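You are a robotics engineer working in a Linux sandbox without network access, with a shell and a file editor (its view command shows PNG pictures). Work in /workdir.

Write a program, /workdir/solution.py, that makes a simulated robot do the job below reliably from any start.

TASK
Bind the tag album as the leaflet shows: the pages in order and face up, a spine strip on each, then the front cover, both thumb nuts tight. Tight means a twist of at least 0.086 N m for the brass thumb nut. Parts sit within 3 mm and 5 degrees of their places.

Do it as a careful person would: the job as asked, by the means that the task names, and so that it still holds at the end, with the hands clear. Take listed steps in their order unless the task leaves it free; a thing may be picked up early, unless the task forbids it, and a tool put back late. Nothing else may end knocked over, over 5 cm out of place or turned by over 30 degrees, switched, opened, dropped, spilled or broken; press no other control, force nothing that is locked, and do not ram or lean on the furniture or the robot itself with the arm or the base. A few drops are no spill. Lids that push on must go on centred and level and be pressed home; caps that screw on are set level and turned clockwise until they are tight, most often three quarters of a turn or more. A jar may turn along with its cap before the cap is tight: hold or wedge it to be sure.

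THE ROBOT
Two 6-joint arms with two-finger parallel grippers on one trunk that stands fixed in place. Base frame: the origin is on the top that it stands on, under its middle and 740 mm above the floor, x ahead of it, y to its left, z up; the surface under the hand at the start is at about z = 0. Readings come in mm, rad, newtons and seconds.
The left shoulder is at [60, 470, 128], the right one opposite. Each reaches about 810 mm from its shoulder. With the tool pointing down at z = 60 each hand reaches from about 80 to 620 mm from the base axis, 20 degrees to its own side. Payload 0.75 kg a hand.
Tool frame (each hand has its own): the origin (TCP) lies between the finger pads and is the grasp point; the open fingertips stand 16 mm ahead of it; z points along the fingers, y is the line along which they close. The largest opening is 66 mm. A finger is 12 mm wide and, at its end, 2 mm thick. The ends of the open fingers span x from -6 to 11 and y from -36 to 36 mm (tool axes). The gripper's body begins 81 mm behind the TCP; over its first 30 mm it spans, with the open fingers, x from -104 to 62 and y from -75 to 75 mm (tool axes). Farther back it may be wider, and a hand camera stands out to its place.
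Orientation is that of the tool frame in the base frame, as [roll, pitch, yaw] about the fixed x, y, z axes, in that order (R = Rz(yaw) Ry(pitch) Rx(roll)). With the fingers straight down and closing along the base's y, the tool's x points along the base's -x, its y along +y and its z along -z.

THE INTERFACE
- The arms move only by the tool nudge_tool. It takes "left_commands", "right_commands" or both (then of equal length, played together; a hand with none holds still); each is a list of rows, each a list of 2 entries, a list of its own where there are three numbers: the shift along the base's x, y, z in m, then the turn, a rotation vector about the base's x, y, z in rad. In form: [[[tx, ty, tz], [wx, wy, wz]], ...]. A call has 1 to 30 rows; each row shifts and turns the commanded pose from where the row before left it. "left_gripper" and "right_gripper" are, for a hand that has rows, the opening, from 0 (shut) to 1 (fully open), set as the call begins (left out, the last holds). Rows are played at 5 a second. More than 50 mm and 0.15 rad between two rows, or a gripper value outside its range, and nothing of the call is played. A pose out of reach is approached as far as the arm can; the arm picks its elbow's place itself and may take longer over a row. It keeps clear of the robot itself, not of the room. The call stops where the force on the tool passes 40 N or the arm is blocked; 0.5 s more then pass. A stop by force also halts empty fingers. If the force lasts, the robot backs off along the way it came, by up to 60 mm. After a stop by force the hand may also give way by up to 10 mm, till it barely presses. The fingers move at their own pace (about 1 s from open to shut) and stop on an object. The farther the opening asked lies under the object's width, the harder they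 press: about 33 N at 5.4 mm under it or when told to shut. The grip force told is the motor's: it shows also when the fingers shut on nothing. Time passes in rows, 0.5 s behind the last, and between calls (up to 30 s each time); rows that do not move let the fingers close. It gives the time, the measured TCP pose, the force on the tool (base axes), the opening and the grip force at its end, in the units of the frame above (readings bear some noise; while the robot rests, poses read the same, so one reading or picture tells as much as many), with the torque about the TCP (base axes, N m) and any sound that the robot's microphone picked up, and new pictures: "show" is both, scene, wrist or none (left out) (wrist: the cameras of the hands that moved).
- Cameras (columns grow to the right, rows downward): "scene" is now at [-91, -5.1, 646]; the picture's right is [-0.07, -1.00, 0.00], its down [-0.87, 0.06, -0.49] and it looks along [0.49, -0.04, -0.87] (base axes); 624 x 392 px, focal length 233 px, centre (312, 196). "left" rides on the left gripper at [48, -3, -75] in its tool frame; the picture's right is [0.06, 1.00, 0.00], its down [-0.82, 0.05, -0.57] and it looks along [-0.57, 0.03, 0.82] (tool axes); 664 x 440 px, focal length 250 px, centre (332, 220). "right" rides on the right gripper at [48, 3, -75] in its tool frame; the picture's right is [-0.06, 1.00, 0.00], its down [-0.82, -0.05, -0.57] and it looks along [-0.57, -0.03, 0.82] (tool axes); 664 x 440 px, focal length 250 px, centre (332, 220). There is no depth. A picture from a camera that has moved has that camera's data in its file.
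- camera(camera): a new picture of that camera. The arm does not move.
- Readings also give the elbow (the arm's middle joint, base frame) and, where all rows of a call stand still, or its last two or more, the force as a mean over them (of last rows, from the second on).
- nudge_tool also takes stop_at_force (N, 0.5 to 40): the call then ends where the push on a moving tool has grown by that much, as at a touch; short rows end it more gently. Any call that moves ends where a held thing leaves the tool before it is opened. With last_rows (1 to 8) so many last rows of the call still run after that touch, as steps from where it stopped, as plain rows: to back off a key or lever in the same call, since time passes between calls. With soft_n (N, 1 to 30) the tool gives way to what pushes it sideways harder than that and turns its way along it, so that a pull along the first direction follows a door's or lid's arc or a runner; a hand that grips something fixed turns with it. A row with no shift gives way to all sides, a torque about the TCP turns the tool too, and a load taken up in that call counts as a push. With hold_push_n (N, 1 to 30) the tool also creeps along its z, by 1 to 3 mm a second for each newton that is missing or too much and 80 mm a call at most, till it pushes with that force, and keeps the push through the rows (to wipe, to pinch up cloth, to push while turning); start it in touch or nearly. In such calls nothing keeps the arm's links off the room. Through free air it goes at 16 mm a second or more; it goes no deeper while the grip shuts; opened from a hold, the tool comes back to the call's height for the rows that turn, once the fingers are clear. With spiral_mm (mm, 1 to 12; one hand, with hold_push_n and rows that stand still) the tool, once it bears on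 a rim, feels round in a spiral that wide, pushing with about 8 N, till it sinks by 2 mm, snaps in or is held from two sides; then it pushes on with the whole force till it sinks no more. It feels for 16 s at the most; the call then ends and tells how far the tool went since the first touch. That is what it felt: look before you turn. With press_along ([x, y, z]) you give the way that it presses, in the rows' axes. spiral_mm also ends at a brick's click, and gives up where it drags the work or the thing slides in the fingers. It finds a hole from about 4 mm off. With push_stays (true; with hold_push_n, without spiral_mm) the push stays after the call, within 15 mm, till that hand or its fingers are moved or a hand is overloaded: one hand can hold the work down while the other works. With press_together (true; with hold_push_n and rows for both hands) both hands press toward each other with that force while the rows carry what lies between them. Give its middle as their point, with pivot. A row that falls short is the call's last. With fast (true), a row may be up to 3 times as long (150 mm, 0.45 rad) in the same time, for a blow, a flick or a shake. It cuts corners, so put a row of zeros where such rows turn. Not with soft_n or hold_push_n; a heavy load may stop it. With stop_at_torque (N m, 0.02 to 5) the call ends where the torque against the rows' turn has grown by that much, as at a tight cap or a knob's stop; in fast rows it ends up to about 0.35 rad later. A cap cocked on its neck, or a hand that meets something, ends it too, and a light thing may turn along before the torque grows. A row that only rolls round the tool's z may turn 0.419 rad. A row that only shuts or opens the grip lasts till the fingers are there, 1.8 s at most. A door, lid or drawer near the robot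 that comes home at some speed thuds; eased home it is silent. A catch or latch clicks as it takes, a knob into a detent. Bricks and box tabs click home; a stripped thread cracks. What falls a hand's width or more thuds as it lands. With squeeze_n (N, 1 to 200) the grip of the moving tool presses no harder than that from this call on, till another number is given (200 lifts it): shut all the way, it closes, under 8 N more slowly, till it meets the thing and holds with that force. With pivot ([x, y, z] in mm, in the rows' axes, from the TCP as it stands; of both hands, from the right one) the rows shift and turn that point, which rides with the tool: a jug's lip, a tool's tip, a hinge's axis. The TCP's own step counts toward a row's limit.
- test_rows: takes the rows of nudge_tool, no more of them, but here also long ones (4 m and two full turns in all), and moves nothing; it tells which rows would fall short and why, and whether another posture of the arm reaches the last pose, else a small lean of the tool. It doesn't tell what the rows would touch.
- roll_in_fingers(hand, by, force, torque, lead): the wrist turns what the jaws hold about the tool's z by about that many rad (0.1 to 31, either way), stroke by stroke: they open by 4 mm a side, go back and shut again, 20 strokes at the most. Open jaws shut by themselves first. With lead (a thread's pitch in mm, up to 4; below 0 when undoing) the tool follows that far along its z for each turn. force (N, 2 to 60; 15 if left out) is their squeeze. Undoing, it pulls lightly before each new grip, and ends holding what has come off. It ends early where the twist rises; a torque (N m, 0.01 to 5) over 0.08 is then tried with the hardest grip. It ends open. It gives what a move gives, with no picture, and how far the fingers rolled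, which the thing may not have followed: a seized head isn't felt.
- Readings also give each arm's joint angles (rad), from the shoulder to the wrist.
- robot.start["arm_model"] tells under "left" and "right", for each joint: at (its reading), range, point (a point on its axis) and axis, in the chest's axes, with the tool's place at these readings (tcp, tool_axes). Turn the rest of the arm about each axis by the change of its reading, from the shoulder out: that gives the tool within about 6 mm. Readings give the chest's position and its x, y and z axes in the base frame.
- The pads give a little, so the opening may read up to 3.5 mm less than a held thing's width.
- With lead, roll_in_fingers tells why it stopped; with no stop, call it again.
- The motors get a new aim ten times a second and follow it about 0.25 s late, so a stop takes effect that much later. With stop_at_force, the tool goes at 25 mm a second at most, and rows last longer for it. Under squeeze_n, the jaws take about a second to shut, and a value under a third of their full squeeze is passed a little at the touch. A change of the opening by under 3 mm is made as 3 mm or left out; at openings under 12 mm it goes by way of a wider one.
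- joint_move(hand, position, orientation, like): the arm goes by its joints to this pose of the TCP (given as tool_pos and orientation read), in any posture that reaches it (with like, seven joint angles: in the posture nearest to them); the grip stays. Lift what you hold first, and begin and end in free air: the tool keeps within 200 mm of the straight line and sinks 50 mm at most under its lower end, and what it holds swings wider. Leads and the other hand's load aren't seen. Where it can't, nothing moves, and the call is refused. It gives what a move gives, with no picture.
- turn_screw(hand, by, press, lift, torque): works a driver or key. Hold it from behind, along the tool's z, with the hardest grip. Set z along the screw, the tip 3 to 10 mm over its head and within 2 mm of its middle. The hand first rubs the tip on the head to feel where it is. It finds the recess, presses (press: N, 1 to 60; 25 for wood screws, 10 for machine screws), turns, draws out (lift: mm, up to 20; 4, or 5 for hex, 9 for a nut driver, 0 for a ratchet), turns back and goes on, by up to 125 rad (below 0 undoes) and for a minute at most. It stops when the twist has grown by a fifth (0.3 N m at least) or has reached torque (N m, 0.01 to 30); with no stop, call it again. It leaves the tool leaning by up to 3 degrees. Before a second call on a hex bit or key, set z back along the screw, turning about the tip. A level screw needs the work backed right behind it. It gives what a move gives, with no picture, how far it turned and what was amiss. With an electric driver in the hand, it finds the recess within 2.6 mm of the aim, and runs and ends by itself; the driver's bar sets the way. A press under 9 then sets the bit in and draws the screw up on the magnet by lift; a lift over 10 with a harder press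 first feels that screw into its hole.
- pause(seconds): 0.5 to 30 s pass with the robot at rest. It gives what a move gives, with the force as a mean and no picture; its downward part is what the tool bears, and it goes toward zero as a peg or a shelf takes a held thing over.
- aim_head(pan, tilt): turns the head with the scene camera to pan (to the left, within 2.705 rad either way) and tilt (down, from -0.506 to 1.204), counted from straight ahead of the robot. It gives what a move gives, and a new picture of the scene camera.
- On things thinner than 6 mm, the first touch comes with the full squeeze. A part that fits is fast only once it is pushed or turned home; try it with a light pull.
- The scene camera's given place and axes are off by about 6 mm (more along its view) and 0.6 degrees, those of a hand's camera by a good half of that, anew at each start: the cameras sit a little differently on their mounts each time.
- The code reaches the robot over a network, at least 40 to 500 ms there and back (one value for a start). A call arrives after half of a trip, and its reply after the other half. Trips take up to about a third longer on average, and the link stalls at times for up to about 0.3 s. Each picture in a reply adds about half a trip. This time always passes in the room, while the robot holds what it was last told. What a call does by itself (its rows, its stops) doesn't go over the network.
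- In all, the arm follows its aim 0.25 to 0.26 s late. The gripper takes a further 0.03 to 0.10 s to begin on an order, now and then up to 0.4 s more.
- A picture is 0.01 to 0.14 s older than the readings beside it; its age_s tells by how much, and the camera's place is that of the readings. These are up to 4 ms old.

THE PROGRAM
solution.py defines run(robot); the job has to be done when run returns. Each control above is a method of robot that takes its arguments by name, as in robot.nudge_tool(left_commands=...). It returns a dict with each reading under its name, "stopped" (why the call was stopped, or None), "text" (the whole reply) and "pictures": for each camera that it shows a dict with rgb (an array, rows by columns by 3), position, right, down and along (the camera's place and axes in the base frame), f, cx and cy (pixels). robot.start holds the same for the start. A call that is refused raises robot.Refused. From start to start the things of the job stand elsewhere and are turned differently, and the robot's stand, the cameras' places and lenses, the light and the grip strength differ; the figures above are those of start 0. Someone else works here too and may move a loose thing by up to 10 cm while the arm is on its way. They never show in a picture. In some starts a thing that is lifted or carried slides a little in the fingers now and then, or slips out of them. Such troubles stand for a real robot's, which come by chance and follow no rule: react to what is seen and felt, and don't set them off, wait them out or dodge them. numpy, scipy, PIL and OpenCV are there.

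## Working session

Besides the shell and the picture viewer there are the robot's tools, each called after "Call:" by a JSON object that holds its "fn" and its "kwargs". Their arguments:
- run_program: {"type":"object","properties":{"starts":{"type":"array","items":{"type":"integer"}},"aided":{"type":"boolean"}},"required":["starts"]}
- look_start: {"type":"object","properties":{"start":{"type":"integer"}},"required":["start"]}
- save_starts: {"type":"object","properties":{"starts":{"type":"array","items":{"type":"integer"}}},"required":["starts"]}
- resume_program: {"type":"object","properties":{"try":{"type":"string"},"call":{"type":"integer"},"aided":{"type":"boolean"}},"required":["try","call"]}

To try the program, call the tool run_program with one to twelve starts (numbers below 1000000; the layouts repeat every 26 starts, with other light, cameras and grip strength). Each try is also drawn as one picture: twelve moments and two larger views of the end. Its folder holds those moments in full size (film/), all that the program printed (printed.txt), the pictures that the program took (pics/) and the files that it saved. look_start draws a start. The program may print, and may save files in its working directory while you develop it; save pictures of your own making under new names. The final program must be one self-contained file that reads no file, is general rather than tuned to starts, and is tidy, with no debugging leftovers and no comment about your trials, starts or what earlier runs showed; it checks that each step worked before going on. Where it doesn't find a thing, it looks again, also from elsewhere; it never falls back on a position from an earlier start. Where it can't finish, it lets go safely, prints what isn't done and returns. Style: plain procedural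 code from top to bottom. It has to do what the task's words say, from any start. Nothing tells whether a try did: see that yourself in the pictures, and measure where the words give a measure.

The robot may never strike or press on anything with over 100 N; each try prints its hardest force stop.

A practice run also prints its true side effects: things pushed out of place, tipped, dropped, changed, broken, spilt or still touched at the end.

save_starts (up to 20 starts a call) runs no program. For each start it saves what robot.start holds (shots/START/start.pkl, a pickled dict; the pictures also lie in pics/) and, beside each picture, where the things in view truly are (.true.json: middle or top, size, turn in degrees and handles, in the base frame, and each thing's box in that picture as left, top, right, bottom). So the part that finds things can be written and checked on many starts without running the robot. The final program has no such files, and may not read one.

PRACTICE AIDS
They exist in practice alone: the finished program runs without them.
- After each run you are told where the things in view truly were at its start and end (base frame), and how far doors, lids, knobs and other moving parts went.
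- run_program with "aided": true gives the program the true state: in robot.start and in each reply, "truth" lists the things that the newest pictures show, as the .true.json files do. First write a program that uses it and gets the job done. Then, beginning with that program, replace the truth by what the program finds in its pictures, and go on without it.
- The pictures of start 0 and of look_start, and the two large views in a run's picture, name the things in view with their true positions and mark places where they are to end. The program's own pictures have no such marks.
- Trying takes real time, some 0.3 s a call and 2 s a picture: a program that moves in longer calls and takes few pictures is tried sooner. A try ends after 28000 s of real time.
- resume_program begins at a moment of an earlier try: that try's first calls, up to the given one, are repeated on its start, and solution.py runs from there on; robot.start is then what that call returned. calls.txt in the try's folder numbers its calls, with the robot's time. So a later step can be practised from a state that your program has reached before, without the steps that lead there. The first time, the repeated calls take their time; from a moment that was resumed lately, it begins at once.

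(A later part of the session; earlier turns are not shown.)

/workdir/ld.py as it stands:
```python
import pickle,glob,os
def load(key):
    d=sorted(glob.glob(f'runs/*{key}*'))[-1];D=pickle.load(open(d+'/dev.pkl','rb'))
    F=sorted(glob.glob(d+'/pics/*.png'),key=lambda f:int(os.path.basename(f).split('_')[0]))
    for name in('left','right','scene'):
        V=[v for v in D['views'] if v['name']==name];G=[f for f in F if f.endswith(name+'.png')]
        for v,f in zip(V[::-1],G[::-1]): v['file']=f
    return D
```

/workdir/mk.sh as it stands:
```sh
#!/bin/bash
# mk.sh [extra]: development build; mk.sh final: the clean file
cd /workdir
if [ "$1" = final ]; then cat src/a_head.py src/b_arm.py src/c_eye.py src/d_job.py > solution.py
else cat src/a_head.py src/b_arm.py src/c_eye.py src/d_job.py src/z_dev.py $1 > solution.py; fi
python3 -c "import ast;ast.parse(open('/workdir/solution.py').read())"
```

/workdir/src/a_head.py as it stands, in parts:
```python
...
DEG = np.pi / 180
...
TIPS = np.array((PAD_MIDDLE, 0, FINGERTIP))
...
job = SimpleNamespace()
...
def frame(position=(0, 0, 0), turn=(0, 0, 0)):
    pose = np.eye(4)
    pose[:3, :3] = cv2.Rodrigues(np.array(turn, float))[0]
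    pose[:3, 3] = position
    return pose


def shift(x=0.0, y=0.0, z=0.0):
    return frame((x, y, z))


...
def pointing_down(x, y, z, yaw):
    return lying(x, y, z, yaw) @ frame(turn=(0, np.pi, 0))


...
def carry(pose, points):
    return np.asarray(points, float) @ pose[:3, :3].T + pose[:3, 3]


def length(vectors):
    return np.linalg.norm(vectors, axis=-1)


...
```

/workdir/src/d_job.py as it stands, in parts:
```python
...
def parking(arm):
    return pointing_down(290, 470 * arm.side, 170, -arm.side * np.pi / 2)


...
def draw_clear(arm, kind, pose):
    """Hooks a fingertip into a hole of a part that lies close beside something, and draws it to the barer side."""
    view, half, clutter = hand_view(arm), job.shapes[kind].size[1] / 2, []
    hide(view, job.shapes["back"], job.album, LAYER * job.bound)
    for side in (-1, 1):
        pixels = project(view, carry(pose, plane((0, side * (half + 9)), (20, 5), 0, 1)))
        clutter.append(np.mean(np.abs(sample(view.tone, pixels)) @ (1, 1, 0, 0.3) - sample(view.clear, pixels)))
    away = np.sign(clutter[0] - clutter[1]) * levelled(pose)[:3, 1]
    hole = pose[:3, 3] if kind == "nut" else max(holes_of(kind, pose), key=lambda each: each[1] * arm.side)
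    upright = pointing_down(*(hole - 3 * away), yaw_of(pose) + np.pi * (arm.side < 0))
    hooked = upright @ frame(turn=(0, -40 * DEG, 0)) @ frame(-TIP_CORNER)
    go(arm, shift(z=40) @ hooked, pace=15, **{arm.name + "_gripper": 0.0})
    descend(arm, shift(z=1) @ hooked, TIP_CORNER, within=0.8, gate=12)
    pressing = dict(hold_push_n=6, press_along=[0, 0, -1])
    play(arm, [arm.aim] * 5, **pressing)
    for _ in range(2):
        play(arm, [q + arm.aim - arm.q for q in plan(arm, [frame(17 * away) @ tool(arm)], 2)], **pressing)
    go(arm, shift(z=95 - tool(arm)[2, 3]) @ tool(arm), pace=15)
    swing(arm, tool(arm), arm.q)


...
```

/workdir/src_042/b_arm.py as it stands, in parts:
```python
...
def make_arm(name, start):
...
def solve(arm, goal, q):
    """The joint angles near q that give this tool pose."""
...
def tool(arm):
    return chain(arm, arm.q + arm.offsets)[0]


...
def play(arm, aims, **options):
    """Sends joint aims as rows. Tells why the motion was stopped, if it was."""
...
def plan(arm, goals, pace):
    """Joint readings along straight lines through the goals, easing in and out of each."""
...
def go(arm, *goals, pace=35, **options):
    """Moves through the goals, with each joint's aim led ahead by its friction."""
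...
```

```bash
cd /workdir; grep -v "  fit \|  posts" runs/044_start11/dev.txt | cut -c1-190 | head -90
```

```text
[374] == bind [strip 5]
[376]   measure strip [(146.6 -86.3 23.7 | -0.04 -0.00 1.92) 0.32]
[376]   measure strip [(27.9 -6.6 23.7 | -0.07 -0.04 171.66) 0.23]
[376]   measure strip [(29.9 -48.0 23.8 | 0.18 0.20 8.07) 0.23]
[376]   measure strip [(53.8 -57.2 17.0 | -0.60 14.77 84.16) 0.31]
[376]   measure strip [(192.9 -71.3 18.1 | -0.08 -0.46 17.77) 0.00]
[376]   measure strip [(29.3 -28.2 23.1 | 0.06 0.14 -0.74) 0.17]
[378] survey strip [(146, -456), (131, -531), (122, -393), (182, -150), (353, -288), (80, 369)]
[380]   measure strip [(95.0 -390.5 16.4 | 0.03 0.27 168.49) 0.05]
[380]   measure strip [(91.5 -381.2 21.3 | -0.02 -2.48 0.01) 0.29]
[380]   measure strip [(28.3 -354.3 17.2 | 0.04 -0.02 127.85) 0.02]
[380]   measure strip [(81.5 -404.9 17.9 | 0.22 -0.07 143.52) 0.05]
[382]   measure strip [(192.0 -157.9 3.8 | 4.40 -5.89 95.30) 0.87]
[391]   descend False z 15.3 [-0.05 -0.77 -8.67] [-0.48  0.07  0.43] F [-1.9, -1.1, 8.1]
[395]   descend False z 15.3 [-3.02 -0.02 -8.12] [-0.59  0.29  0.6 ] F [-0.5, -1.1, 5.4]
[396]    before grip black spine strip [189.0, -156.0, 6.0] -86.0 (195.6 -156.1 23.3 | 175.82 6.33 -85.28)
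[397]    opening 25.0
[397] pick TROUBLE the strip is not between the fingers
[397] bind TROUBLE the strip is not between the fingers
[400] == regain_album []
[404] CHECK ('strip', 5) False (157.4 -13.0 9.0 | 0.00 0.00 -88.38)
[404] == bind [strip 5]
[406]   measure strip [(194.0 -156.7 5.4 | -7.96 -3.51 93.44) 0.89]
[427]   descend False z 21.6 [ 1.34 -1.23 -2.94] [-0.14 -0.32 -0.42] F [1.3, 1.8, 2.5]
[431] nudge_tool {} stopped in row 3 (right hand): the force on the tool passed its limit at 43 N (the readings are from after the stop); the commanded pose is now the measured one 
[431] go TROUBLE the right arm was stopped: stopped in row 3 (right hand): the force on the tool passed its limit at 43 N (the readings are from after the stop); the commanded pose is now th
[431] draw_clear TROUBLE the right arm was stopped: stopped in row 3 (right hand): the force on the tool passed its limit at 43 N (the readings are from after the stop); the commanded pose i
[431] bind TROUBLE the right arm was stopped: stopped in row 3 (right hand): the force on the tool passed its limit at 43 N (the readings are from after the stop); the commanded pose is now 
[434] == regain_album []
[438] CHECK ('strip', 5) False (157.9 -13.1 9.0 | 0.00 0.00 -88.26)
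[438] == bind [strip 5]
[440]   measure strip [(195.1 -155.0 2.8 | -10.41 -4.26 95.46) 0.83]
[450]   descend False z 14.2 [-0.47 -0.78 -5.43] [-0.41  0.07 -0.22] F [0.6, -0.8, 11.2]
[455]   descend False z 14.2 [-3.27 -1.08 -6.66] [-0.68  0.13 -0.04] F [1.1, -1.1, 8.6]
[456]    before grip black spine strip [195.0, -154.0, 7.0] -85.0 (196.2 -152.0 20.8 | -169.34 4.93 -84.53)
[457]    opening 2.3
[457] pick TROUBLE the strip is not between the fingers
[457] bind TROUBLE the strip is not between the fingers
[460] == regain_album []
[464] CHECK ('strip', 5) False (157.4 -13.6 9.0 | 0.00 0.00 -88.39)
[464] == bind [strip 5]
[466]   measure strip [(153.4 -88.3 2.3 | -0.19 0.14 2.66) 0.55]
[466]   measure strip [(195.5 -162.0 -0.9 | 0.54 18.28 93.49) 0.00]
[466]   measure strip [(126.4 -75.2 9.0 | 0.17 0.69 157.53) 0.30]
[466]   measure strip [(185.0 -72.5 -1.8 | 1.19 32.46 93.32) 0.57]
[466]   measure strip [(141.9 -103.1 21.3 | -5.28 16.90 15.81) 0.61]
[466]   measure strip [(164.9 -104.1 1.8 | 0.03 0.47 131.58) 0.17]
[468] survey strip [(146, -456), (122, -393), (131, -531), (356, -285), (80, 369), (110, 402)]
[470]   measure strip [(97.7 -390.2 16.5 | 0.02 0.22 169.24) 0.06]
[470]   measure strip [(96.9 -382.0 25.1 | -0.16 -0.44 0.37) 0.27]
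[470]   measure strip [(39.8 -367.1 17.0 | 0.00 -0.00 125.02) 0.02]
[472]   measure strip [(367.7 -288.6 15.2 | -2.32 -0.35 94.51) 0.93]
[480]   descend True z 26.5 [ 0.53 -0.14  0.9 ] [ 0.17 -0.05 -0.5 ] F [-0.2, 0.2, 2.6]
[481]    before grip black spine strip [363.0, -289.0, 16.0] -86.0 (366.9 -285.5 25.4 | 179.94 -0.17 -84.99)
[482]    opening 15.1
[488]   descend True z 70.4 [ 0.12  0.39 -0.17] [0.06 0.25 0.37] F [1.1, 0.9, 1.4]
[489]   held strip (3.5 -0.2 8.8 | -179.89 -0.44 0.35) opening 15.1 grip 17.0
[501]   descend True z 52.3 [0.51 1.14 2.57] [ 0.27 -0.08 -0.03] F [-1.1, -1.7, 0.6]
[502]   held strip (3.7 -0.1 8.6 | -179.78 -0.76 0.34) opening 15.1 grip 17.0
[504]   descend True z 41.2 [ 0.37 -1.16  0.36] [-0.28 -0.22 -0.06] F [-1.1, 1.2, 2.2]
[508] CHECK ('strip', 5) True (157.7 -12.5 9.0 | 0.00 0.00 -88.32)
[508] True
```

View /workdir/runs/044_start11/film.png

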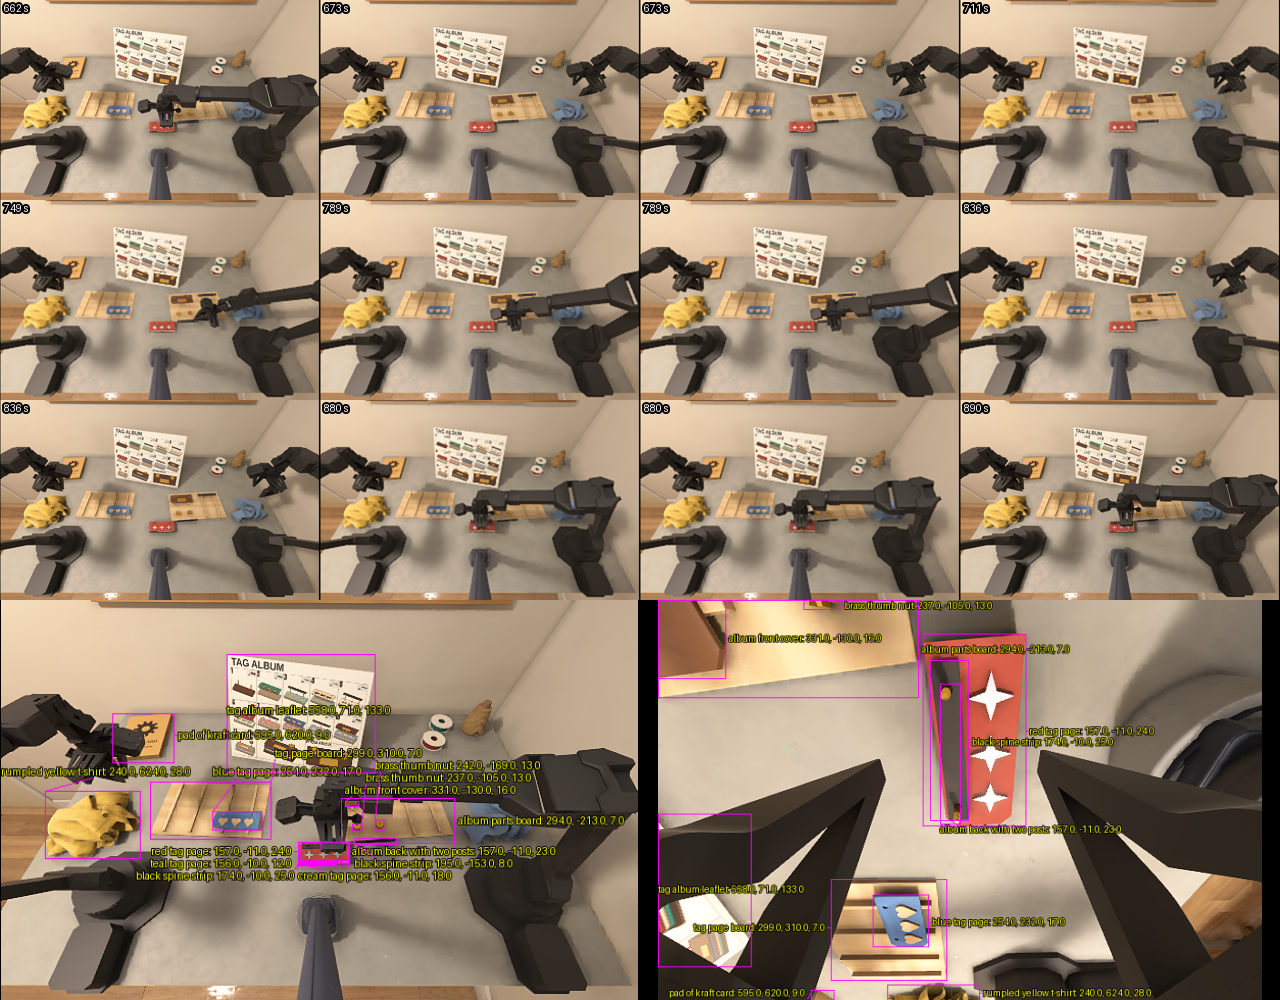

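```bash
cd /workdir; cat sh.py; python3 sh.py 044_start11 382,396,406,440,456,466 1 2; python3 - <<'E'
import json,glob
for f in sorted(glob.glob('runs/044_start11/pics/*.true.json'))[:12]:
    J=json.load(open(f));J=J if isinstance(J,list) else J.get('things',J)
    print(f,[t for t in J if 'strip' in t['name'] and t['centre'][0]<215 and t['centre'][1]<-100])
E
```

```text
import sys,pickle,glob,cv2,numpy as np
# sh.py RUN n,n,n [scale] [cols] [crop]: pictures with the fitted models drawn in
from ld import load
D=load(sys.argv[1])
ns=[int(x) for x in sys.argv[2].split(',')];s=float(sys.argv[3]) if len(sys.argv)>3 else 1;cols=int(sys.argv[4]) if len(sys.argv)>4 else 2
crop=[int(x) for x in sys.argv[5].split(',')] if len(sys.argv)>5 else [0,0,664,440]
ims=[]
for v in D['views']:
    if v['n'] not in ns: continue
    im=cv2.imread(v['file']);im=cv2.copyMakeBorder(im,0,440-im.shape[0],0,664-im.shape[1],0)
    im=cv2.resize(im[crop[1]:crop[3],crop[0]:crop[2]],None,fx=s,fy=s,interpolation=cv2.INTER_CUBIC)
    best={}
    for f in v['fits']:
        if f['share']>=best.get(f['colour'],dict(share=-1))['share']: best[f['colour']]=f
    for f in best.values():
        for p,o in zip(f['px'],f['shown']):
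            if o: cv2.circle(im,tuple(np.round(((p-crop[:2]+.5)*s-.5)*8).astype(int).tolist()),5,(255,0,255) if f['colour']=='posts' else (0,255,0),-1,cv2.LINE_AA,3)
    cv2.putText(im,str(v['n'])+' '+' '.join('%s %.2f'%(c,f['share']) for c,f in best.items()),(3,12),0,.45,(255,255,0));ims.append(im)
while len(ims)%cols: ims.append(ims[0]*0)
cv2.imwrite('pics/m.png',np.vstack([np.hstack(ims[i:i+cols]) for i in range(0,len(ims),cols)]))
```

View /workdir/pics/m.png

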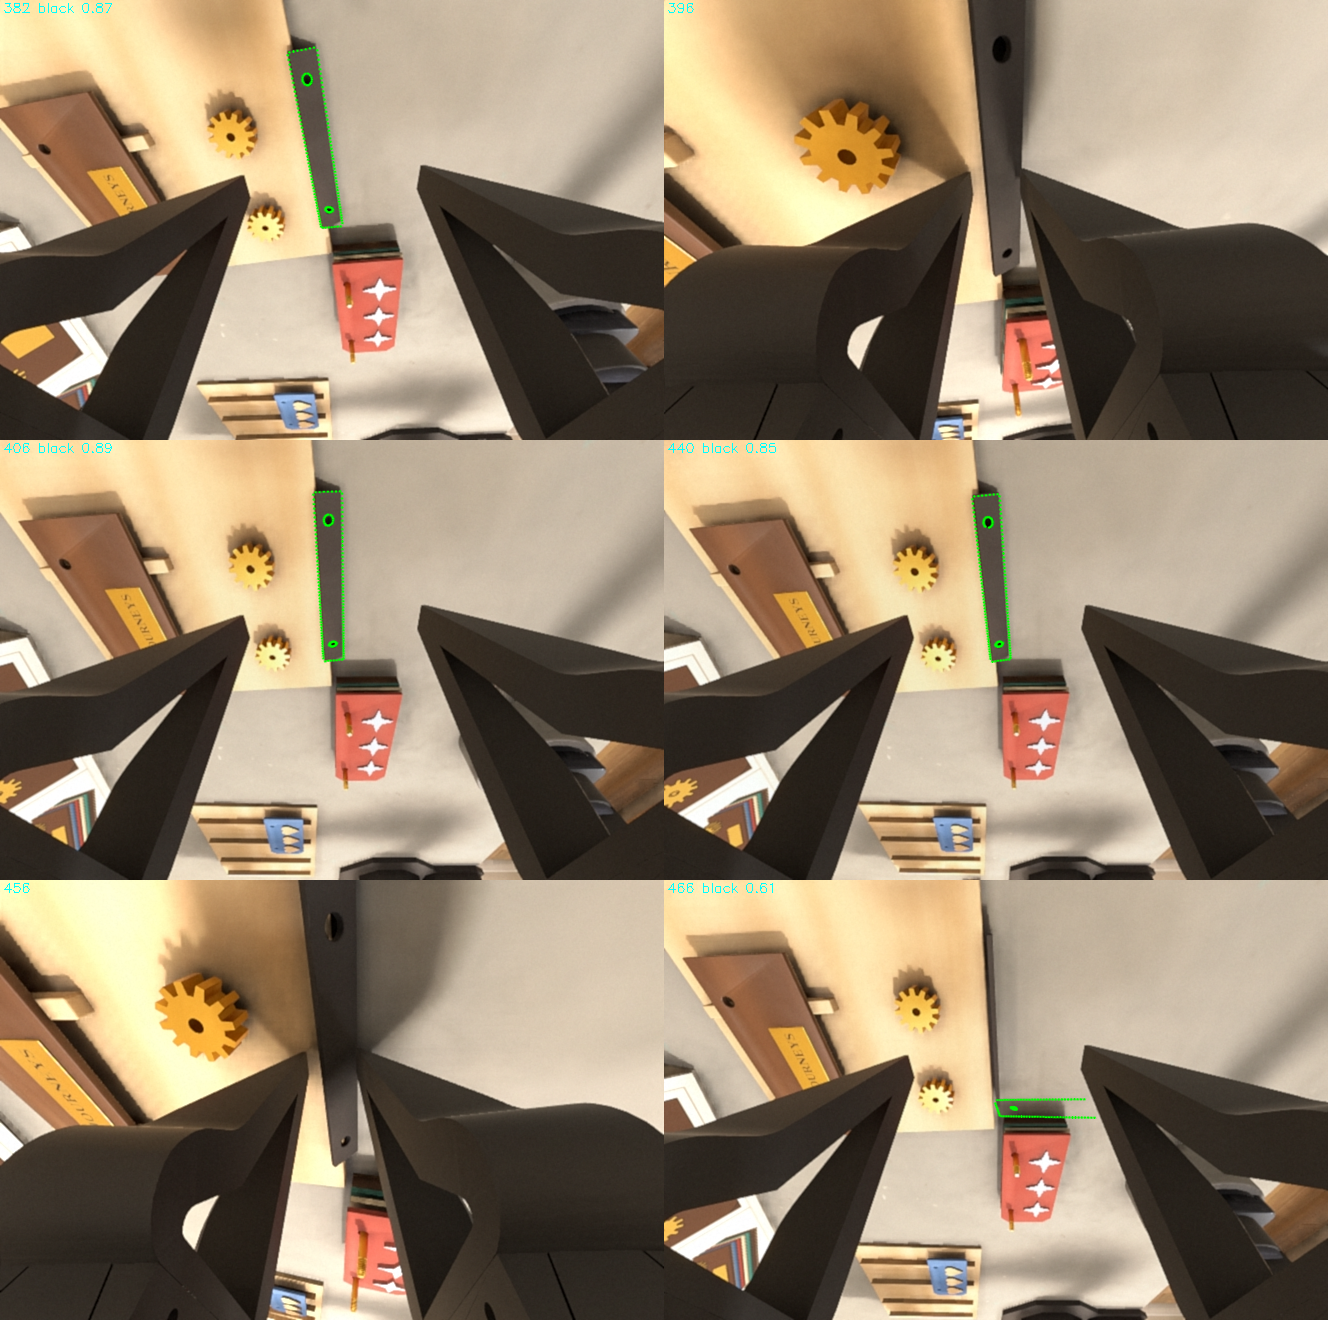

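```bash
cd /workdir; python3 - <<'E'
p='src/d_job.py';s=open(p).read()
def rep(a,b):
    global s
    assert s.count(a)==1,(a,s.count(a));s=s.replace(a,b)
rep('''    pressing = dict(hold_push_n=6, press_along=[0, 0, -1])
    play(arm, [arm.aim] * 5, **pressing)
    for _ in range(2):
        play(arm, [q + arm.aim - arm.q for q in plan(arm, [frame(17 * away) @ tool(arm)], 2)], **pressing)
    go(arm, shift(z=95 - tool(arm)[2, 3]) @ tool(arm), pace=15)
''','''    pressing = dict(hold_push_n=6, press_along=[0, 0, -1])
    play(arm, [arm.aim] * 5, **pressing)
    for offset, pace, options in ((17 * away, 2, pressing), (17 * away, 2, pressing), ((0, 0, 80), 10, {})):
        play(arm, [q + arm.aim - arm.q for q in plan(arm, [frame(offset) @ tool(arm)], pace)], **options)
''')
open(p,'w').write(s)
E
./mk.sh
```

```text
(no output)
```

Call:
{"fn": "run_program", "kwargs": {"starts": [14,23]}}

```text
start 14: the program ran to its end; ended at 4959 s after 2981 calls; force stops 0; side effects: none; picture: runs/045_start14/film.png
truly, at the start (base frame, mm): album back with two posts middle [346.0, -69.0, 23.0], turned 10.0 degrees; black spine strip middle [282.0, -400.0, 16.0], turned -90.0 degrees; teal tag page middle [388.0, 116.0, 17.0], turned -91.0 degrees; black spine strip middle [324.0, -400.0, 16.0], turned -90.0 degrees; cream tag page middle [304.0, 277.0, 17.0], turned -91.0 degrees; black spine strip middle [366.0, -400.0, 16.0], turned -90.0 degrees; red tag page middle [390.0, 276.0, 17.0], turned -91.0 degrees; black spine strip middle [408.0, -400.0, 16.0], turned -90.0 degrees; blue tag page middle [302.0, 117.0, 17.0], turned -91.0 degrees; album front cover middle [388.0, -240.0, 16.0], turned -90.0 degrees; brass thumb nut middle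 [290.0, -216.0, 13.0], turned -4.0 degrees; brass thumb nut middle [297.0, -272.0, 13.0], turned -90.0 degrees; album parts board middle [345.0, -320.0, 7.0], turned -90.0 degrees; tag page board middle [346.0, 197.0, 7.0], turned -91.0 degrees; tag album leaflet middle [628.0, -13.0, 133.0], turned -92.0 degrees; napkin middle [300.0, -603.0, 20.0], its own corners [[291.0, -515.0, 1.0], [277.0, -585.0, 6.0], [290.0, -707.0, 1.0], [381.0, -544.0, 1.0]], 24% lying open
truly, at the end (base frame, mm): album back with two posts middle [145.0, 8.0, 23.0], turned -88.0 degrees; teal tag page middle [144.0, 8.0, 12.0], turned -89.0 degrees; cream tag page middle [144.0, 7.0, 18.0], turned -88.0 degrees; red tag page middle [144.0, 7.0, 24.0], turned 92.0 degrees; blue tag page middle [145.0, 8.0, 32.0], turned -88.0 degrees; album front cover middle [144.0, 8.0, 37.0], turned -88.0 degrees; brass thumb nut middle [163.0, -34.0, 45.0], turned 117.0 degrees; brass thumb nut middle [161.0, 50.0, 45.0], turned -33.0 degrees; rumpled yellow t-shirt middle [290.0, 524.0, 28.0], its own corners (two of the hem, then the upper outer ends) [[227.0, 542.0, 2.0], [256.0, 455.0, 2.0], [286.0, 428.0, 1.0], [246.0, 606.0, 1.0]], the middle of its top edge [389.0, 503.0, 2.0], 20% lying open; napkin middle [300.0, -603.0, 20.0], its own corners [[291.0, -515.0, 1.0], [277.0, -585.0, 6.0], [290.0, -707.0, 1.0], [381.0, -544.0, 1.0]], 24% lying open; album parts board middle [345.0, -320.0, 7.0], turned -90.0 degrees; tag page board middle [346.0, 197.0, 7.0], turned -91.0 degrees; red ribbon reel middle [625.0, -500.0, 12.0], turned -90.0 degrees; pad of kraft card middle [645.0, 520.0, 9.0], turned -83.0 degrees
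trying again: the right arm was stopped: stopped in row 6 (right hand): the held thing left the tool; the commanded pose is now the measured one
trying again: the left arm was stopped: stopped in row 11 (left hand): the held thing left the tool; the commanded pose is now the measured one
trying again: the left arm was stopped: stopped in row 2 (left hand): the held thing left the tool; the commanded pose is now the measured one
trying again: the left arm was stopped: stopped in row 1 (left hand): the held thing left the tool; the commanded pose is now the measured one
trying again: the red page had to be moved into the open
trying again: the left arm was stopped: stopped in row 27 (left hand): the held thing left the tool; the commanded pose is now the measured one
trying again: the red page is not between the fingers
trying again: the red page had to be moved into the open
trying again: the nut does not get tight
trying again: the nut does not get tight
trying again: the nut does not get tight
trying again: the nut does not get tight
The album is bound and both nuts are tight.

start 23: the program ran to its end; ended at 1830 s after 966 calls; force stops 0; side effects: none; picture: runs/045_start23/film.png
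truly, at the start (base frame, mm): album back with two posts middle [373.0, 26.0, 23.0], turned 0.0 degrees; black spine strip middle [282.0, -300.0, 16.0], turned -90.0 degrees; teal tag page middle [391.0, 233.0, 17.0], turned -89.0 degrees; black spine strip middle [324.0, -300.0, 16.0], turned -90.0 degrees; cream tag page middle [303.0, 392.0, 17.0], turned -89.0 degrees; black spine strip middle [366.0, -300.0, 16.0], turned -90.0 degrees; red tag page middle [389.0, 393.0, 17.0], turned -89.0 degrees; black spine strip middle [408.0, -300.0, 16.0], turned -90.0 degrees; blue tag page middle [305.0, 232.0, 17.0], turned -89.0 degrees; album front cover middle [388.0, -140.0, 16.0], turned -90.0 degrees; brass thumb nut middle [311.0, -113.0, 13.0], turned 151.0 degrees; brass thumb nut middle [297.0, -172.0, 13.0], turned -90.0 degrees; tag page board middle [347.0, 312.0, 7.0], turned -89.0 degrees; album parts board middle [345.0, -220.0, 7.0], turned -90.0 degrees; tag album leaflet middle [584.0, 53.0, 133.0], turned -97.0 degrees; napkin middle [300.0, -503.0, 20.0], its own corners [[291.0, -415.0, 1.0], [277.0, -485.0, 6.0], [290.0, -607.0, 1.0], [381.0, -444.0, 1.0]], 24% lying open
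truly, at the end (base frame, mm): album back with two posts middle [157.0, 5.0, 23.0], turned -91.0 degrees; teal tag page middle [157.0, 4.0, 12.0], turned -91.0 degrees; cream tag page middle [157.0, 5.0, 18.0], turned -91.0 degrees; red tag page middle [157.0, 5.0, 24.0], turned -91.0 degrees; blue tag page middle [157.0, 5.0, 30.0], turned -91.0 degrees; album front cover middle [157.0, 5.0, 35.0], turned -91.0 degrees; brass thumb nut middle [173.0, -37.0, 43.0], turned 40.0 degrees; brass thumb nut middle [175.0, 47.0, 43.0], turned 105.0 degrees; napkin middle [300.0, -503.0, 20.0], its own corners [[291.0, -415.0, 1.0], [277.0, -485.0, 6.0], [290.0, -607.0, 1.0], [381.0, -444.0, 1.0]], 24% lying open; rumpled yellow t-shirt middle [290.0, 624.0, 28.0], its own corners (two of the hem, then the upper outer ends) [[227.0, 642.0, 2.0], [256.0, 555.0, 2.0], [286.0, 528.0, 1.0], [246.0, 706.0, 1.0]], the middle of its top edge [389.0, 603.0, 2.0], 20% lying open; tag page board middle [347.0, 312.0, 7.0], turned -89.0 degrees; album parts board middle [345.0, -220.0, 7.0], turned -90.0 degrees; red ribbon reel middle [625.0, -400.0, 12.0], turned -90.0 degrees; pad of kraft card middle [645.0, 620.0, 9.0], turned -83.0 degrees; cone of jute string middle [695.0, -560.0, 61.0], turned 90.0 degrees
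trying again: the nut is not between the fingers
The album is bound and both nuts are tight.
```

```bash
cd /workdir; grep "==\|TROUBLE\|CHECK\|ASIDE\|DRAG\|SOUND\|held \|measure.*0\.[789]" runs/045_start14/dev.txt | grep -v "\] \(bind\|go\|pick\|descend\|step_down\) TROUBLE" | cut -c1-150 | head -150
```

```text
[1] == set_up_album []
[16]   measure back [(346.8 -69.2 9.2 | -1.38 -0.32 11.85) 0.93]
[18]   measure back [(347.9 -69.1 8.2 | -0.54 -0.34 11.93) 0.96]
[20]   measure back [(347.9 -69.8 7.3 | -0.12 -0.46 11.72) 0.99]
[22]   measure back [(346.8 -70.6 10.8 | -1.15 0.90 11.97) 0.89]
[24]   measure back [(349.0 -69.8 10.5 | 0.16 -0.14 12.66) 0.95]
[26]   measure back [(347.0 -69.3 6.3 | 0.03 -0.67 10.79) 0.99]
[28]   measure back [(345.4 -72.5 9.1 | -0.16 0.15 10.55) 0.96]
[37] nudge_tool {} stopped in row 6 (right hand): the held thing left the tool; the commanded pose is now the measured one 
[37] set_up_album TROUBLE the right arm was stopped: stopped in row 6 (right hand): the held thing left the tool; the commanded pose is now the measur
[40] == set_up_album []
[44]   measure back [(345.5 -73.3 9.4 | 0.09 0.23 10.72) 0.95]
[46]   measure back [(347.3 -73.2 9.9 | -0.23 1.70 10.62) 0.99]
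[48]   measure back [(352.2 -66.3 8.4 | 0.72 -2.73 11.57) 0.82]
[50]   measure back [(349.8 -65.2 8.0 | 0.05 -0.64 8.21) 0.91]
[52]   measure back [(347.6 -71.4 7.1 | 0.02 -0.80 10.39) 0.98]
[54]   measure back [(346.3 -73.4 8.9 | -0.72 -0.25 9.61) 0.98]
[73]   measure back [(156.0 1.0 10.8 | -0.36 -1.57 -90.24) 0.98]
[75]   measure back [(155.6 0.1 9.4 | -0.12 0.01 -90.28) 0.96]
[77]   measure back [(154.7 0.6 9.8 | -0.18 0.05 -89.91) 0.99]
[79]   measure back [(155.9 2.0 9.7 | 0.07 -1.21 -90.04) 0.99]
[81]   measure back [(154.6 0.4 9.7 | -0.41 -0.34 -89.89) 0.99]
[85]   measure back [(154.7 9.3 8.7 | -0.10 0.44 -90.35) 0.91]
[87]   measure back [(155.0 1.8 9.4 | -0.45 0.18 -89.80) 0.92]
[89]   measure back [(152.0 2.0 9.3 | -0.56 -0.27 -89.73) 0.88]
[91]   measure back [(153.4 2.4 10.0 | 0.05 0.50 -89.83) 0.96]
[93]   measure back [(153.2 1.5 8.6 | -0.23 -0.29 -89.58) 0.92]
[93] == bind [teal page 0]
[98]   measure teal page [(389.8 113.5 16.6 | 0.57 0.40 -91.12) 0.95]
[115]   held teal page (1.9 0.1 10.8 | -179.67 -0.18 -179.59) opening 53.2 grip 15.6
[127]   held teal page (2.1 0.1 10.8 | -179.80 -0.95 -179.69) opening 53.2 grip 15.4
[141] CHECK ('teal page', 0) True (152.4 7.5 9.0 | 0.00 0.00 -89.79)
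[141] == bind [strip 1]
[146]   measure strip [(321.4 -400.5 15.4 | 0.21 0.01 89.59) 0.85]
[161]   held strip (3.9 -0.0 8.5 | -178.87 -0.44 0.01) opening 15.1 grip 17.8
[175]   held strip (3.9 -0.0 8.5 | -178.98 -0.51 -0.01) opening 15.1 grip 17.4
[181] CHECK ('strip', 1) True (152.4 7.5 9.0 | 0.00 0.00 -89.34)
[181] == bind [cream page 2]
[190]   measure cream page [(175.3 330.9 16.2 | -1.70 -1.18 108.77) 0.12]
[190]   measure cream page [(282.1 323.3 9.2 | -0.71 0.73 -1.05) 0.00]
[193]   measure cream page [(186.7 342.3 15.6 | -0.00 -1.21 170.89) 0.17]
[196]   measure cream page [(301.5 56.4 20.9 | -0.88 -15.48 112.53) 0.35]
[202]   measure cream page [(144.1 125.5 11.7 | 0.15 1.85 -30.86) 0.12]
[202]   measure cream page [(343.5 134.7 15.1 | 40.89 -1.49 89.86) 0.00]
[207]   measure cream page [(39.1 -188.2 16.7 | -0.79 -0.01 64.18) 0.13]
[211]   measure cream page [(298.2 -452.6 23.2 | 2.23 0.87 89.64) 0.00]
[215]   measure cream page [(423.4 -180.8 27.2 | -2.50 15.77 -122.92) 0.00]
[217]   measure cream page [(468.1 -188.2 15.0 | -1.16 -0.75 -178.90) 0.00]
[219]   measure cream page [(333.5 -6.4 21.9 | -0.95 -1.10 -2.09) 0.00]
[219]   measure cream page [(455.5 -88.7 16.1 | 0.80 1.08 127.35) 0.15]
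[226]   measure cream page [(280.1 46.9 16.1 | -0.05 0.90 -78.26) 0.26]
[229]   measure cream page [(130.8 170.2 18.0 | 0.17 0.13 -105.47) 0.12]
[229]   measure cream page [(325.4 319.8 16.4 | -0.44 -0.91 -157.57) 0.29]
[232]   measure cream page [(308.9 295.1 17.1 | -0.94 -2.03 89.64) 0.70]
[236]   measure cream page [(307.5 272.9 18.0 | 0.04 0.16 -91.07) 0.96]
[240]   measure cream page [(307.7 275.2 17.9 | 0.48 0.39 -91.15) 0.98]
[254]   held cream page (1.7 0.1 9.3 | -179.68 0.31 179.80) opening 53.2 grip 15.5
[268]   held cream page (1.9 0.1 8.5 | -179.07 5.23 179.81) opening 53.2 grip 15.4
[276]   held cream page (1.8 0.1 8.5 | -179.00 5.18 179.80) opening 53.2 grip 16.5
[287]   held cream page (1.7 0.1 8.0 | -179.16 10.82 179.89) opening 53.1 grip 16.3
[294] CHECK ('cream page', 2) True (152.9 10.8 9.0 | 0.00 0.00 -88.60)
[294] == bind [strip 3]
[297]   measure strip [(364.0 -401.4 14.9 | -0.66 -1.01 89.95) 0.92]
[299]   measure strip [(363.6 -401.0 16.8 | -0.23 0.95 89.67) 0.90]
[313]   held strip (3.4 -0.0 11.3 | 179.91 0.21 0.02) opening 15.1 grip 15.2
[325]   held strip (3.4 -0.1 11.3 | 178.38 0.71 0.12) opening 15.1 grip 16.1
[332] CHECK ('strip', 3) True (153.0 8.8 9.0 | 0.00 0.00 -88.48)
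[332] == bind [red page 4]
[337]   measure red page [(393.9 273.6 16.8 | 0.32 0.13 -91.11) 0.94]
[348] nudge_tool {} stopped in row 11 (left hand): the held thing left the tool; the commanded pose is now the measured one 
[351] == regain_album []
[356] CHECK ('red page', 4) False (152.5 10.6 9.0 | 0.00 0.00 -87.84)
[356] == bind [red page 4]
[364]   measure red page [(213.5 162.0 7.0 | 1.34 -0.29 85.84) 0.88]
[367]   measure red page [(213.1 160.0 6.8 | 2.30 0.54 85.87) 0.85]
[387]   held red page (3.4 0.1 10.2 | -179.08 0.01 -179.77) opening 53.2 grip 15.9
[397]   held red page (3.2 0.1 10.4 | -179.49 -0.02 -179.78) opening 53.1 grip 15.6
[428] CHECK ('red page', 4) False (152.7 11.0 9.0 | 0.00 0.00 -88.05)
[432] == regain_album []
[462] CHECK ('red page', 4) False (154.0 7.6 9.0 | 0.00 0.00 -89.02)
[462] == bind [red page 4]
[464]   measure red page [(153.2 9.1 27.8 | 1.57 -0.18 91.10) 0.82]
[467]   measure red page [(152.6 7.4 27.3 | 0.14 0.43 91.05) 0.83]
[484]   held red page (2.1 0.3 11.0 | -179.28 -1.00 -179.70) opening 53.1 grip 15.9
[500]   held red page (2.3 0.1 11.2 | -177.56 -1.10 179.93) opening 53.1 grip 15.6
[507]   held red page (2.4 0.1 11.0 | -177.49 -1.17 179.93) opening 53.1 grip 15.5
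[518]   held red page (2.8 2.5 5.5 | -173.33 -1.03 179.95) opening 49.6 grip 14.3
[524]   held red page (2.3 0.6 4.0 | -162.16 -1.15 179.96) opening 49.6 grip 13.9
[535] nudge_tool {} stopped in row 2 (left hand): the held thing left the tool; the commanded pose is now the measured one 
[539] == regain_album []
[544] CHECK ('red page', 4) False (150.7 11.5 9.0 | 0.00 0.00 -87.49)
[544] == bind [red page 4]
[546]   measure red page [(137.5 10.3 27.8 | 1.16 -0.11 89.91) 0.84]
[549]   measure red page [(136.9 8.3 27.6 | 0.16 0.67 89.77) 0.82]
[565]   held red page (3.9 0.1 10.9 | -179.30 -0.12 -179.50) opening 53.2 grip 16.0
[581]   held red page (3.8 0.1 12.1 | -178.74 0.97 -179.94) opening 53.2 grip 15.5
[618] CHECK ('red page', 4) False (151.4 9.9 9.0 | 0.00 0.00 -87.31)
[622] == regain_album []
[651] CHECK ('red page', 4) False (151.7 9.6 9.0 | 0.00 0.00 -87.90)
[651] == bind [red page 4]
[653]   measure red page [(151.9 8.1 27.8 | 1.73 -0.13 91.30) 0.82]
[656]   measure red page [(151.6 6.2 27.3 | 0.25 0.34 91.34) 0.82]
[673]   held red page (2.9 0.1 11.2 | -179.39 -0.09 179.94) opening 53.2 grip 15.5
[689]   held red page (2.8 0.4 5.9 | -168.22 -0.38 -179.89) opening 51.3 grip 14.5
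[695]   held red page (2.8 0.4 5.8 | -167.93 -0.42 -179.90) opening 51.3 grip 14.2
[709] nudge_tool {} stopped in row 1 (left hand): the held thing left the tool; the commanded pose is now the measured one 
[713] == regain_album []
[723]   measure cream page [(31.3 308.8 24.5 | 0.71 -1.44 -169.72) 0.12]
[723]   measure cream page [(90.9 271.4 22.0 | -0.65 -0.82 -56.29) 0.10]
[723]   measure cream page [(270.1 327.9 17.6 | 28.46 -0.99 -0.96) 0.42]
[727]   measure cream page [(180.3 402.7 11.6 | -0.53 -0.88 44.32) 0.27]
[729]   measure cream page [(335.3 28.8 16.7 | 0.80 -1.98 103.31) 0.22]
[733]   measure cream page [(99.9 70.7 23.4 | -3.04 -13.31 83.56) 0.38]
[736]   measure cream page [(239.4 -56.9 22.8 | 2.56 -0.81 115.45) 0.00]
[740]   measure cream page [(254.4 -318.0 32.4 | -0.84 -13.62 156.99) 0.00]
[740]   measure cream page [(271.3 -238.7 39.3 | 5.29 -21.99 -98.14) 0.93]
[742]   measure cream page [(232.3 -100.8 40.6 | 0.16 0.18 82.77) 0.00]
[742]   measure cream page [(241.4 -229.3 36.8 | 0.94 -0.26 -91.77) 0.00]
[748]   measure cream page [(309.9 -218.5 10.7 | 0.50 13.58 90.69) 0.39]
[750]   measure cream page [(467.2 -190.9 17.6 | -0.91 -2.20 178.65) 0.00]
[758]   measure cream page [(120.9 -107.2 7.6 | 0.61 -16.25 122.46) 0.33]
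[760]   measure cream page [(272.2 59.3 30.8 | 0.88 -15.20 105.77) 0.45]
[765]   measure cream page [(338.7 287.9 32.2 | 1.49 10.39 -179.76) 0.70]
[767]   measure cream page [(390.8 399.5 35.8 | 1.00 1.07 42.12) 0.22]
[769]   measure cream page [(196.5 342.1 19.7 | -0.64 0.73 -131.50) 0.00]
[769]   measure cream page [(270.7 323.1 1.8 | 10.95 5.21 -5.65) 0.00]
[771]   measure cream page [(305.6 368.6 11.9 | -4.96 0.84 -98.15) 0.41]
[771]   measure cream page [(228.1 416.1 20.9 | -35.32 3.35 20.53) 0.33]
[773]   measure cream page [(337.0 291.8 30.9 | 2.35 0.33 179.04) 0.70]
[775]   measure cream page [(247.5 338.9 48.2 | 0.84 12.41 135.87) 0.32]
[775]   measure cream page [(360.1 272.8 45.6 | 0.72 0.76 179.02) 0.00]
[778]   measure cream page [(373.0 204.0 45.7 | 2.68 -0.99 178.87) 0.39]
[778]   measure cream page [(300.7 35.4 18.5 | -0.14 -0.18 -38.67) 0.14]
[778]   measure cream page [(209.9 158.9 10.0 | -0.76 18.97 -7.05) 0.00]
[780]   measure cream page [(407.4 -3.6 9.8 | -1.28 -0.77 -42.39) 0.22]
[780] find TROUBLE the cream page is not to be seen
[782] CHECK ('red page', 4) False (152.7 8.9 9.0 | 0.00 0.00 -88.32)
[782] == bind [red page 4]
[784]   measure red page [(147.6 9.2 35.8 | 33.58 0.10 -88.35) 0.80]
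[802] ASIDE red page (147.6 9.2 35.8 | 33.58 0.10 -88.35)
[805] == regain_album []
[812] CHECK ('red page', 4) False (153.1 10.5 9.0 | 0.00 0.00 -88.25)
[812] == bind [red page 4]
[815]   measure red page [(140.4 201.2 6.7 | 1.18 -0.11 90.82) 0.88]
[819]   measure red page [(140.0 198.9 6.4 | -0.28 -0.28 -89.24) 0.82]
[823]   measure red page [(140.3 201.2 7.2 | 0.83 -0.21 90.62) 0.87]
[834] nudge_tool {} stopped in row 27 (left hand): the held thing left the tool; the commanded pose is now the measured one 
[838] == regain_album []
[843] CHECK ('red page', 4) False (152.9 10.5 9.0 | 0.00 0.00 -88.46)
[843] == bind [red page 4]
```

```bash
cd /workdir; python3 sh.py 045_start14 337,356,364,367,387,397 1 2
```

```text
(no output)
```

View /workdir/pics/m.png

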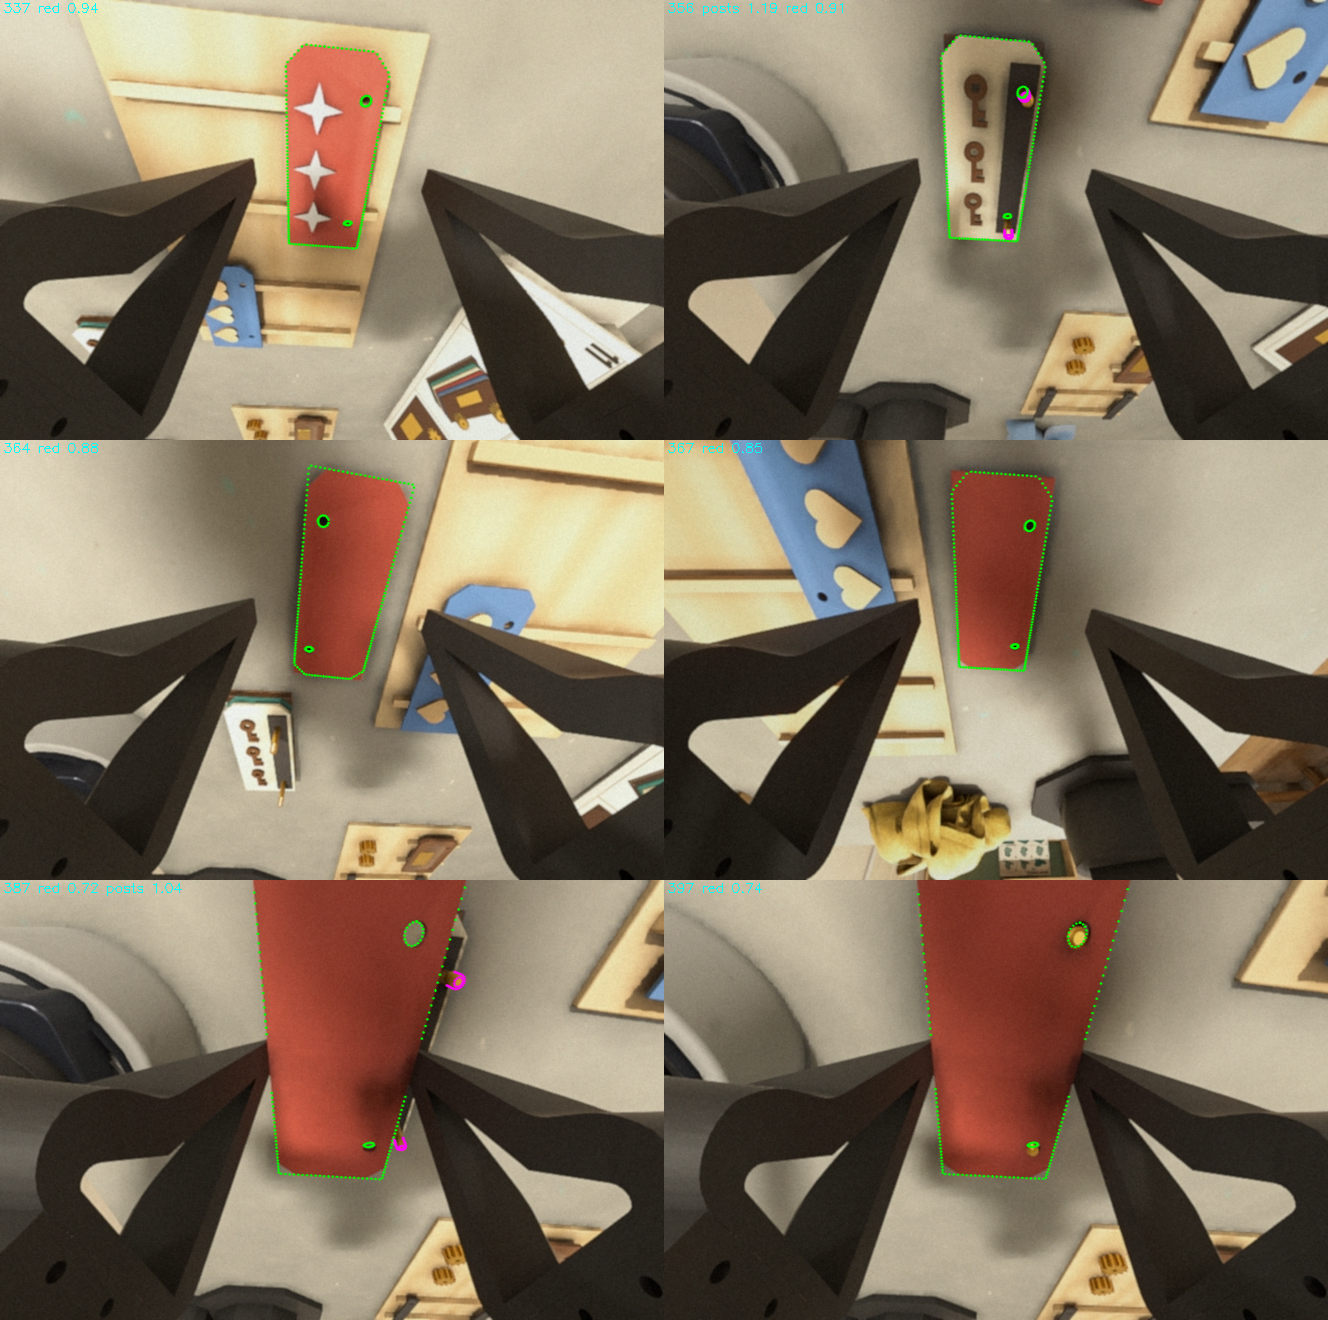

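```bash
cd /workdir; cat > /tmp/r3.py <<'E'
exec(open('off.py').read())
st=pickle.load(open(f'shots/12/start.pkl','rb'))
job.arms=[make_arm(n,st) for n in('left','right')]
arm=job.arms[0];arm.q=solve(arm,parking(arm),arm.q)
print(arm.points,arm.axes,arm.home[:3,3],arm.at)
def links(q):
    pose=np.eye(4);P=[]
    for axis,point,angle in zip(arm.axes,arm.points,q-arm.at):
        P.append(carry(pose,point));link=frame(turn=axis*angle);link[:3,3]=point-link[:3,:3]@point;pose=pose@link
    return np.array(P)
S=arm.points[0,:2];d=np.array((140,200))-S;d/=length(d);yaw=np.arctan2(d[1],d[0])
q=solve(arm,pointing_down(*(S+300*d),60,yaw),arm.q)
for r,z,lean in ((280,5,0),(280,5,-20),(280,5,-30),(280,5,-40),(250,5,-40),(300,80,0),(345,120,40),(345,110,60),(345,110,80),(345,105,90),(370,105,90),(300,80,60),(270,40,40),(255,5,20)):
    g=pointing_down(*(S+r*d),z,yaw)@frame(turn=(0,-lean*DEG,0))@frame(-TIPS)
    q=solve(arm,g,q);P=links(q)
    print(r,z,lean,q,'elbow',length(P[2,:2]-S).round(),P[2,2].round(),'wrist',length(P[4,:2]-S).round(),P[4,2].round())
E
python3 /tmp/r3.py; python3 sh.py 045_start14 98,185,190,193,232,236,240,740 1 2; grep -n "survey" runs/045_start14/dev.txt | head -5
```

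```text
[[ 60.1 469.9  79.9]
 [ 60.1 469.9 127.9]
 [175.9 307.5 359.8]
 [290.6 146.8 391.5]
 [348.   66.4 407.4]
 [346.5  68.4 302.7]] [[ 0.    0.   -1.  ]
 [ 0.81  0.58  0.  ]
 [ 0.81  0.58  0.  ]
 [-0.57  0.8  -0.16]
 [ 0.81  0.58 -0.  ]
 [ 0.01 -0.02  1.  ]] [345.2  70.2 207.7] [0.95 0.51 0.9  0.   1.75 0.94]
280 5 0 [ 1.28  0.02  2.31 -0.    0.81 -0.  ] elbow 65.0 427.0 wrist 283.0 221.0
280 5 -20 [ 1.28  0.25  2.04 -0.    1.2  -0.  ] elbow 131.0 404.0 wrist 357.0 207.0
280 5 -30 [ 1.28  0.37  1.92 -0.    1.38 -0.  ] elbow 164.0 386.0 wrist 391.0 190.0
280 5 -40 [ 1.28  0.49  1.79 -0.    1.56 -0.  ] elbow 194.0 364.0 wrist 421.0 168.0
250 5 -40 [ 1.28  0.42  1.93 -0.    1.5  -0.  ] elbow 176.0 378.0 wrist 391.0 168.0
300 80 0 [ 1.28 -0.08  2.12 -0.    1.1  -0.  ] elbow 36.0 432.0 wrist 303.0 296.0
345 120 40 [ 1.28 -0.38  2.44 -0.    0.38 -0.  ] elbow 56.0 429.0 wrist 209.0 287.0
345 110 60 [ 1.28 -0.38  2.72 -0.   -0.24 -0.  ] elbow 57.0 428.0 wrist 160.0 221.0
345 110 80 [ 1.28 -0.1   2.89 -0.   -1.04 -0.  ] elbow 30.0 432.0 wrist 133.0 151.0
345 105 90 [ 1.28  0.22  2.9  -0.   -1.55 -0.  ] elbow 123.0 408.0 wrist 129.0 108.0
370 105 90 [ 1.28  0.23  2.82 -0.   -1.47 -0.  ] elbow 126.0 407.0 wrist 154.0 108.0
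300 80 60 [ 1.28 -0.43  2.9  -0.   -0.37 -0.  ] elbow 72.0 425.0 wrist 115.0 191.0
270 40 40 [ 1.28 -0.44  2.82  0.    0.06 -0.  ] elbow 73.0 425.0 wrist 134.0 207.0
255 5 20 [ 1.28 -0.24  2.66 -0.    0.38 -0.  ] elbow 15.0 433.0 wrist 184.0 209.0
7:[14] survey back [(353, -75), (400, -252)]
154:[96] survey teal page [(398, 111)]
172:[144] survey strip [(332, -408), (290, -408), (374, -408), (128, -405), (158, -471), (400, -411)]
190:[184] survey cream page [(182, 501), (140, 321), (227, 351), (185, 186), (314, 201), (218, 135)]
311:[335] survey red page [(398, 273)]
```

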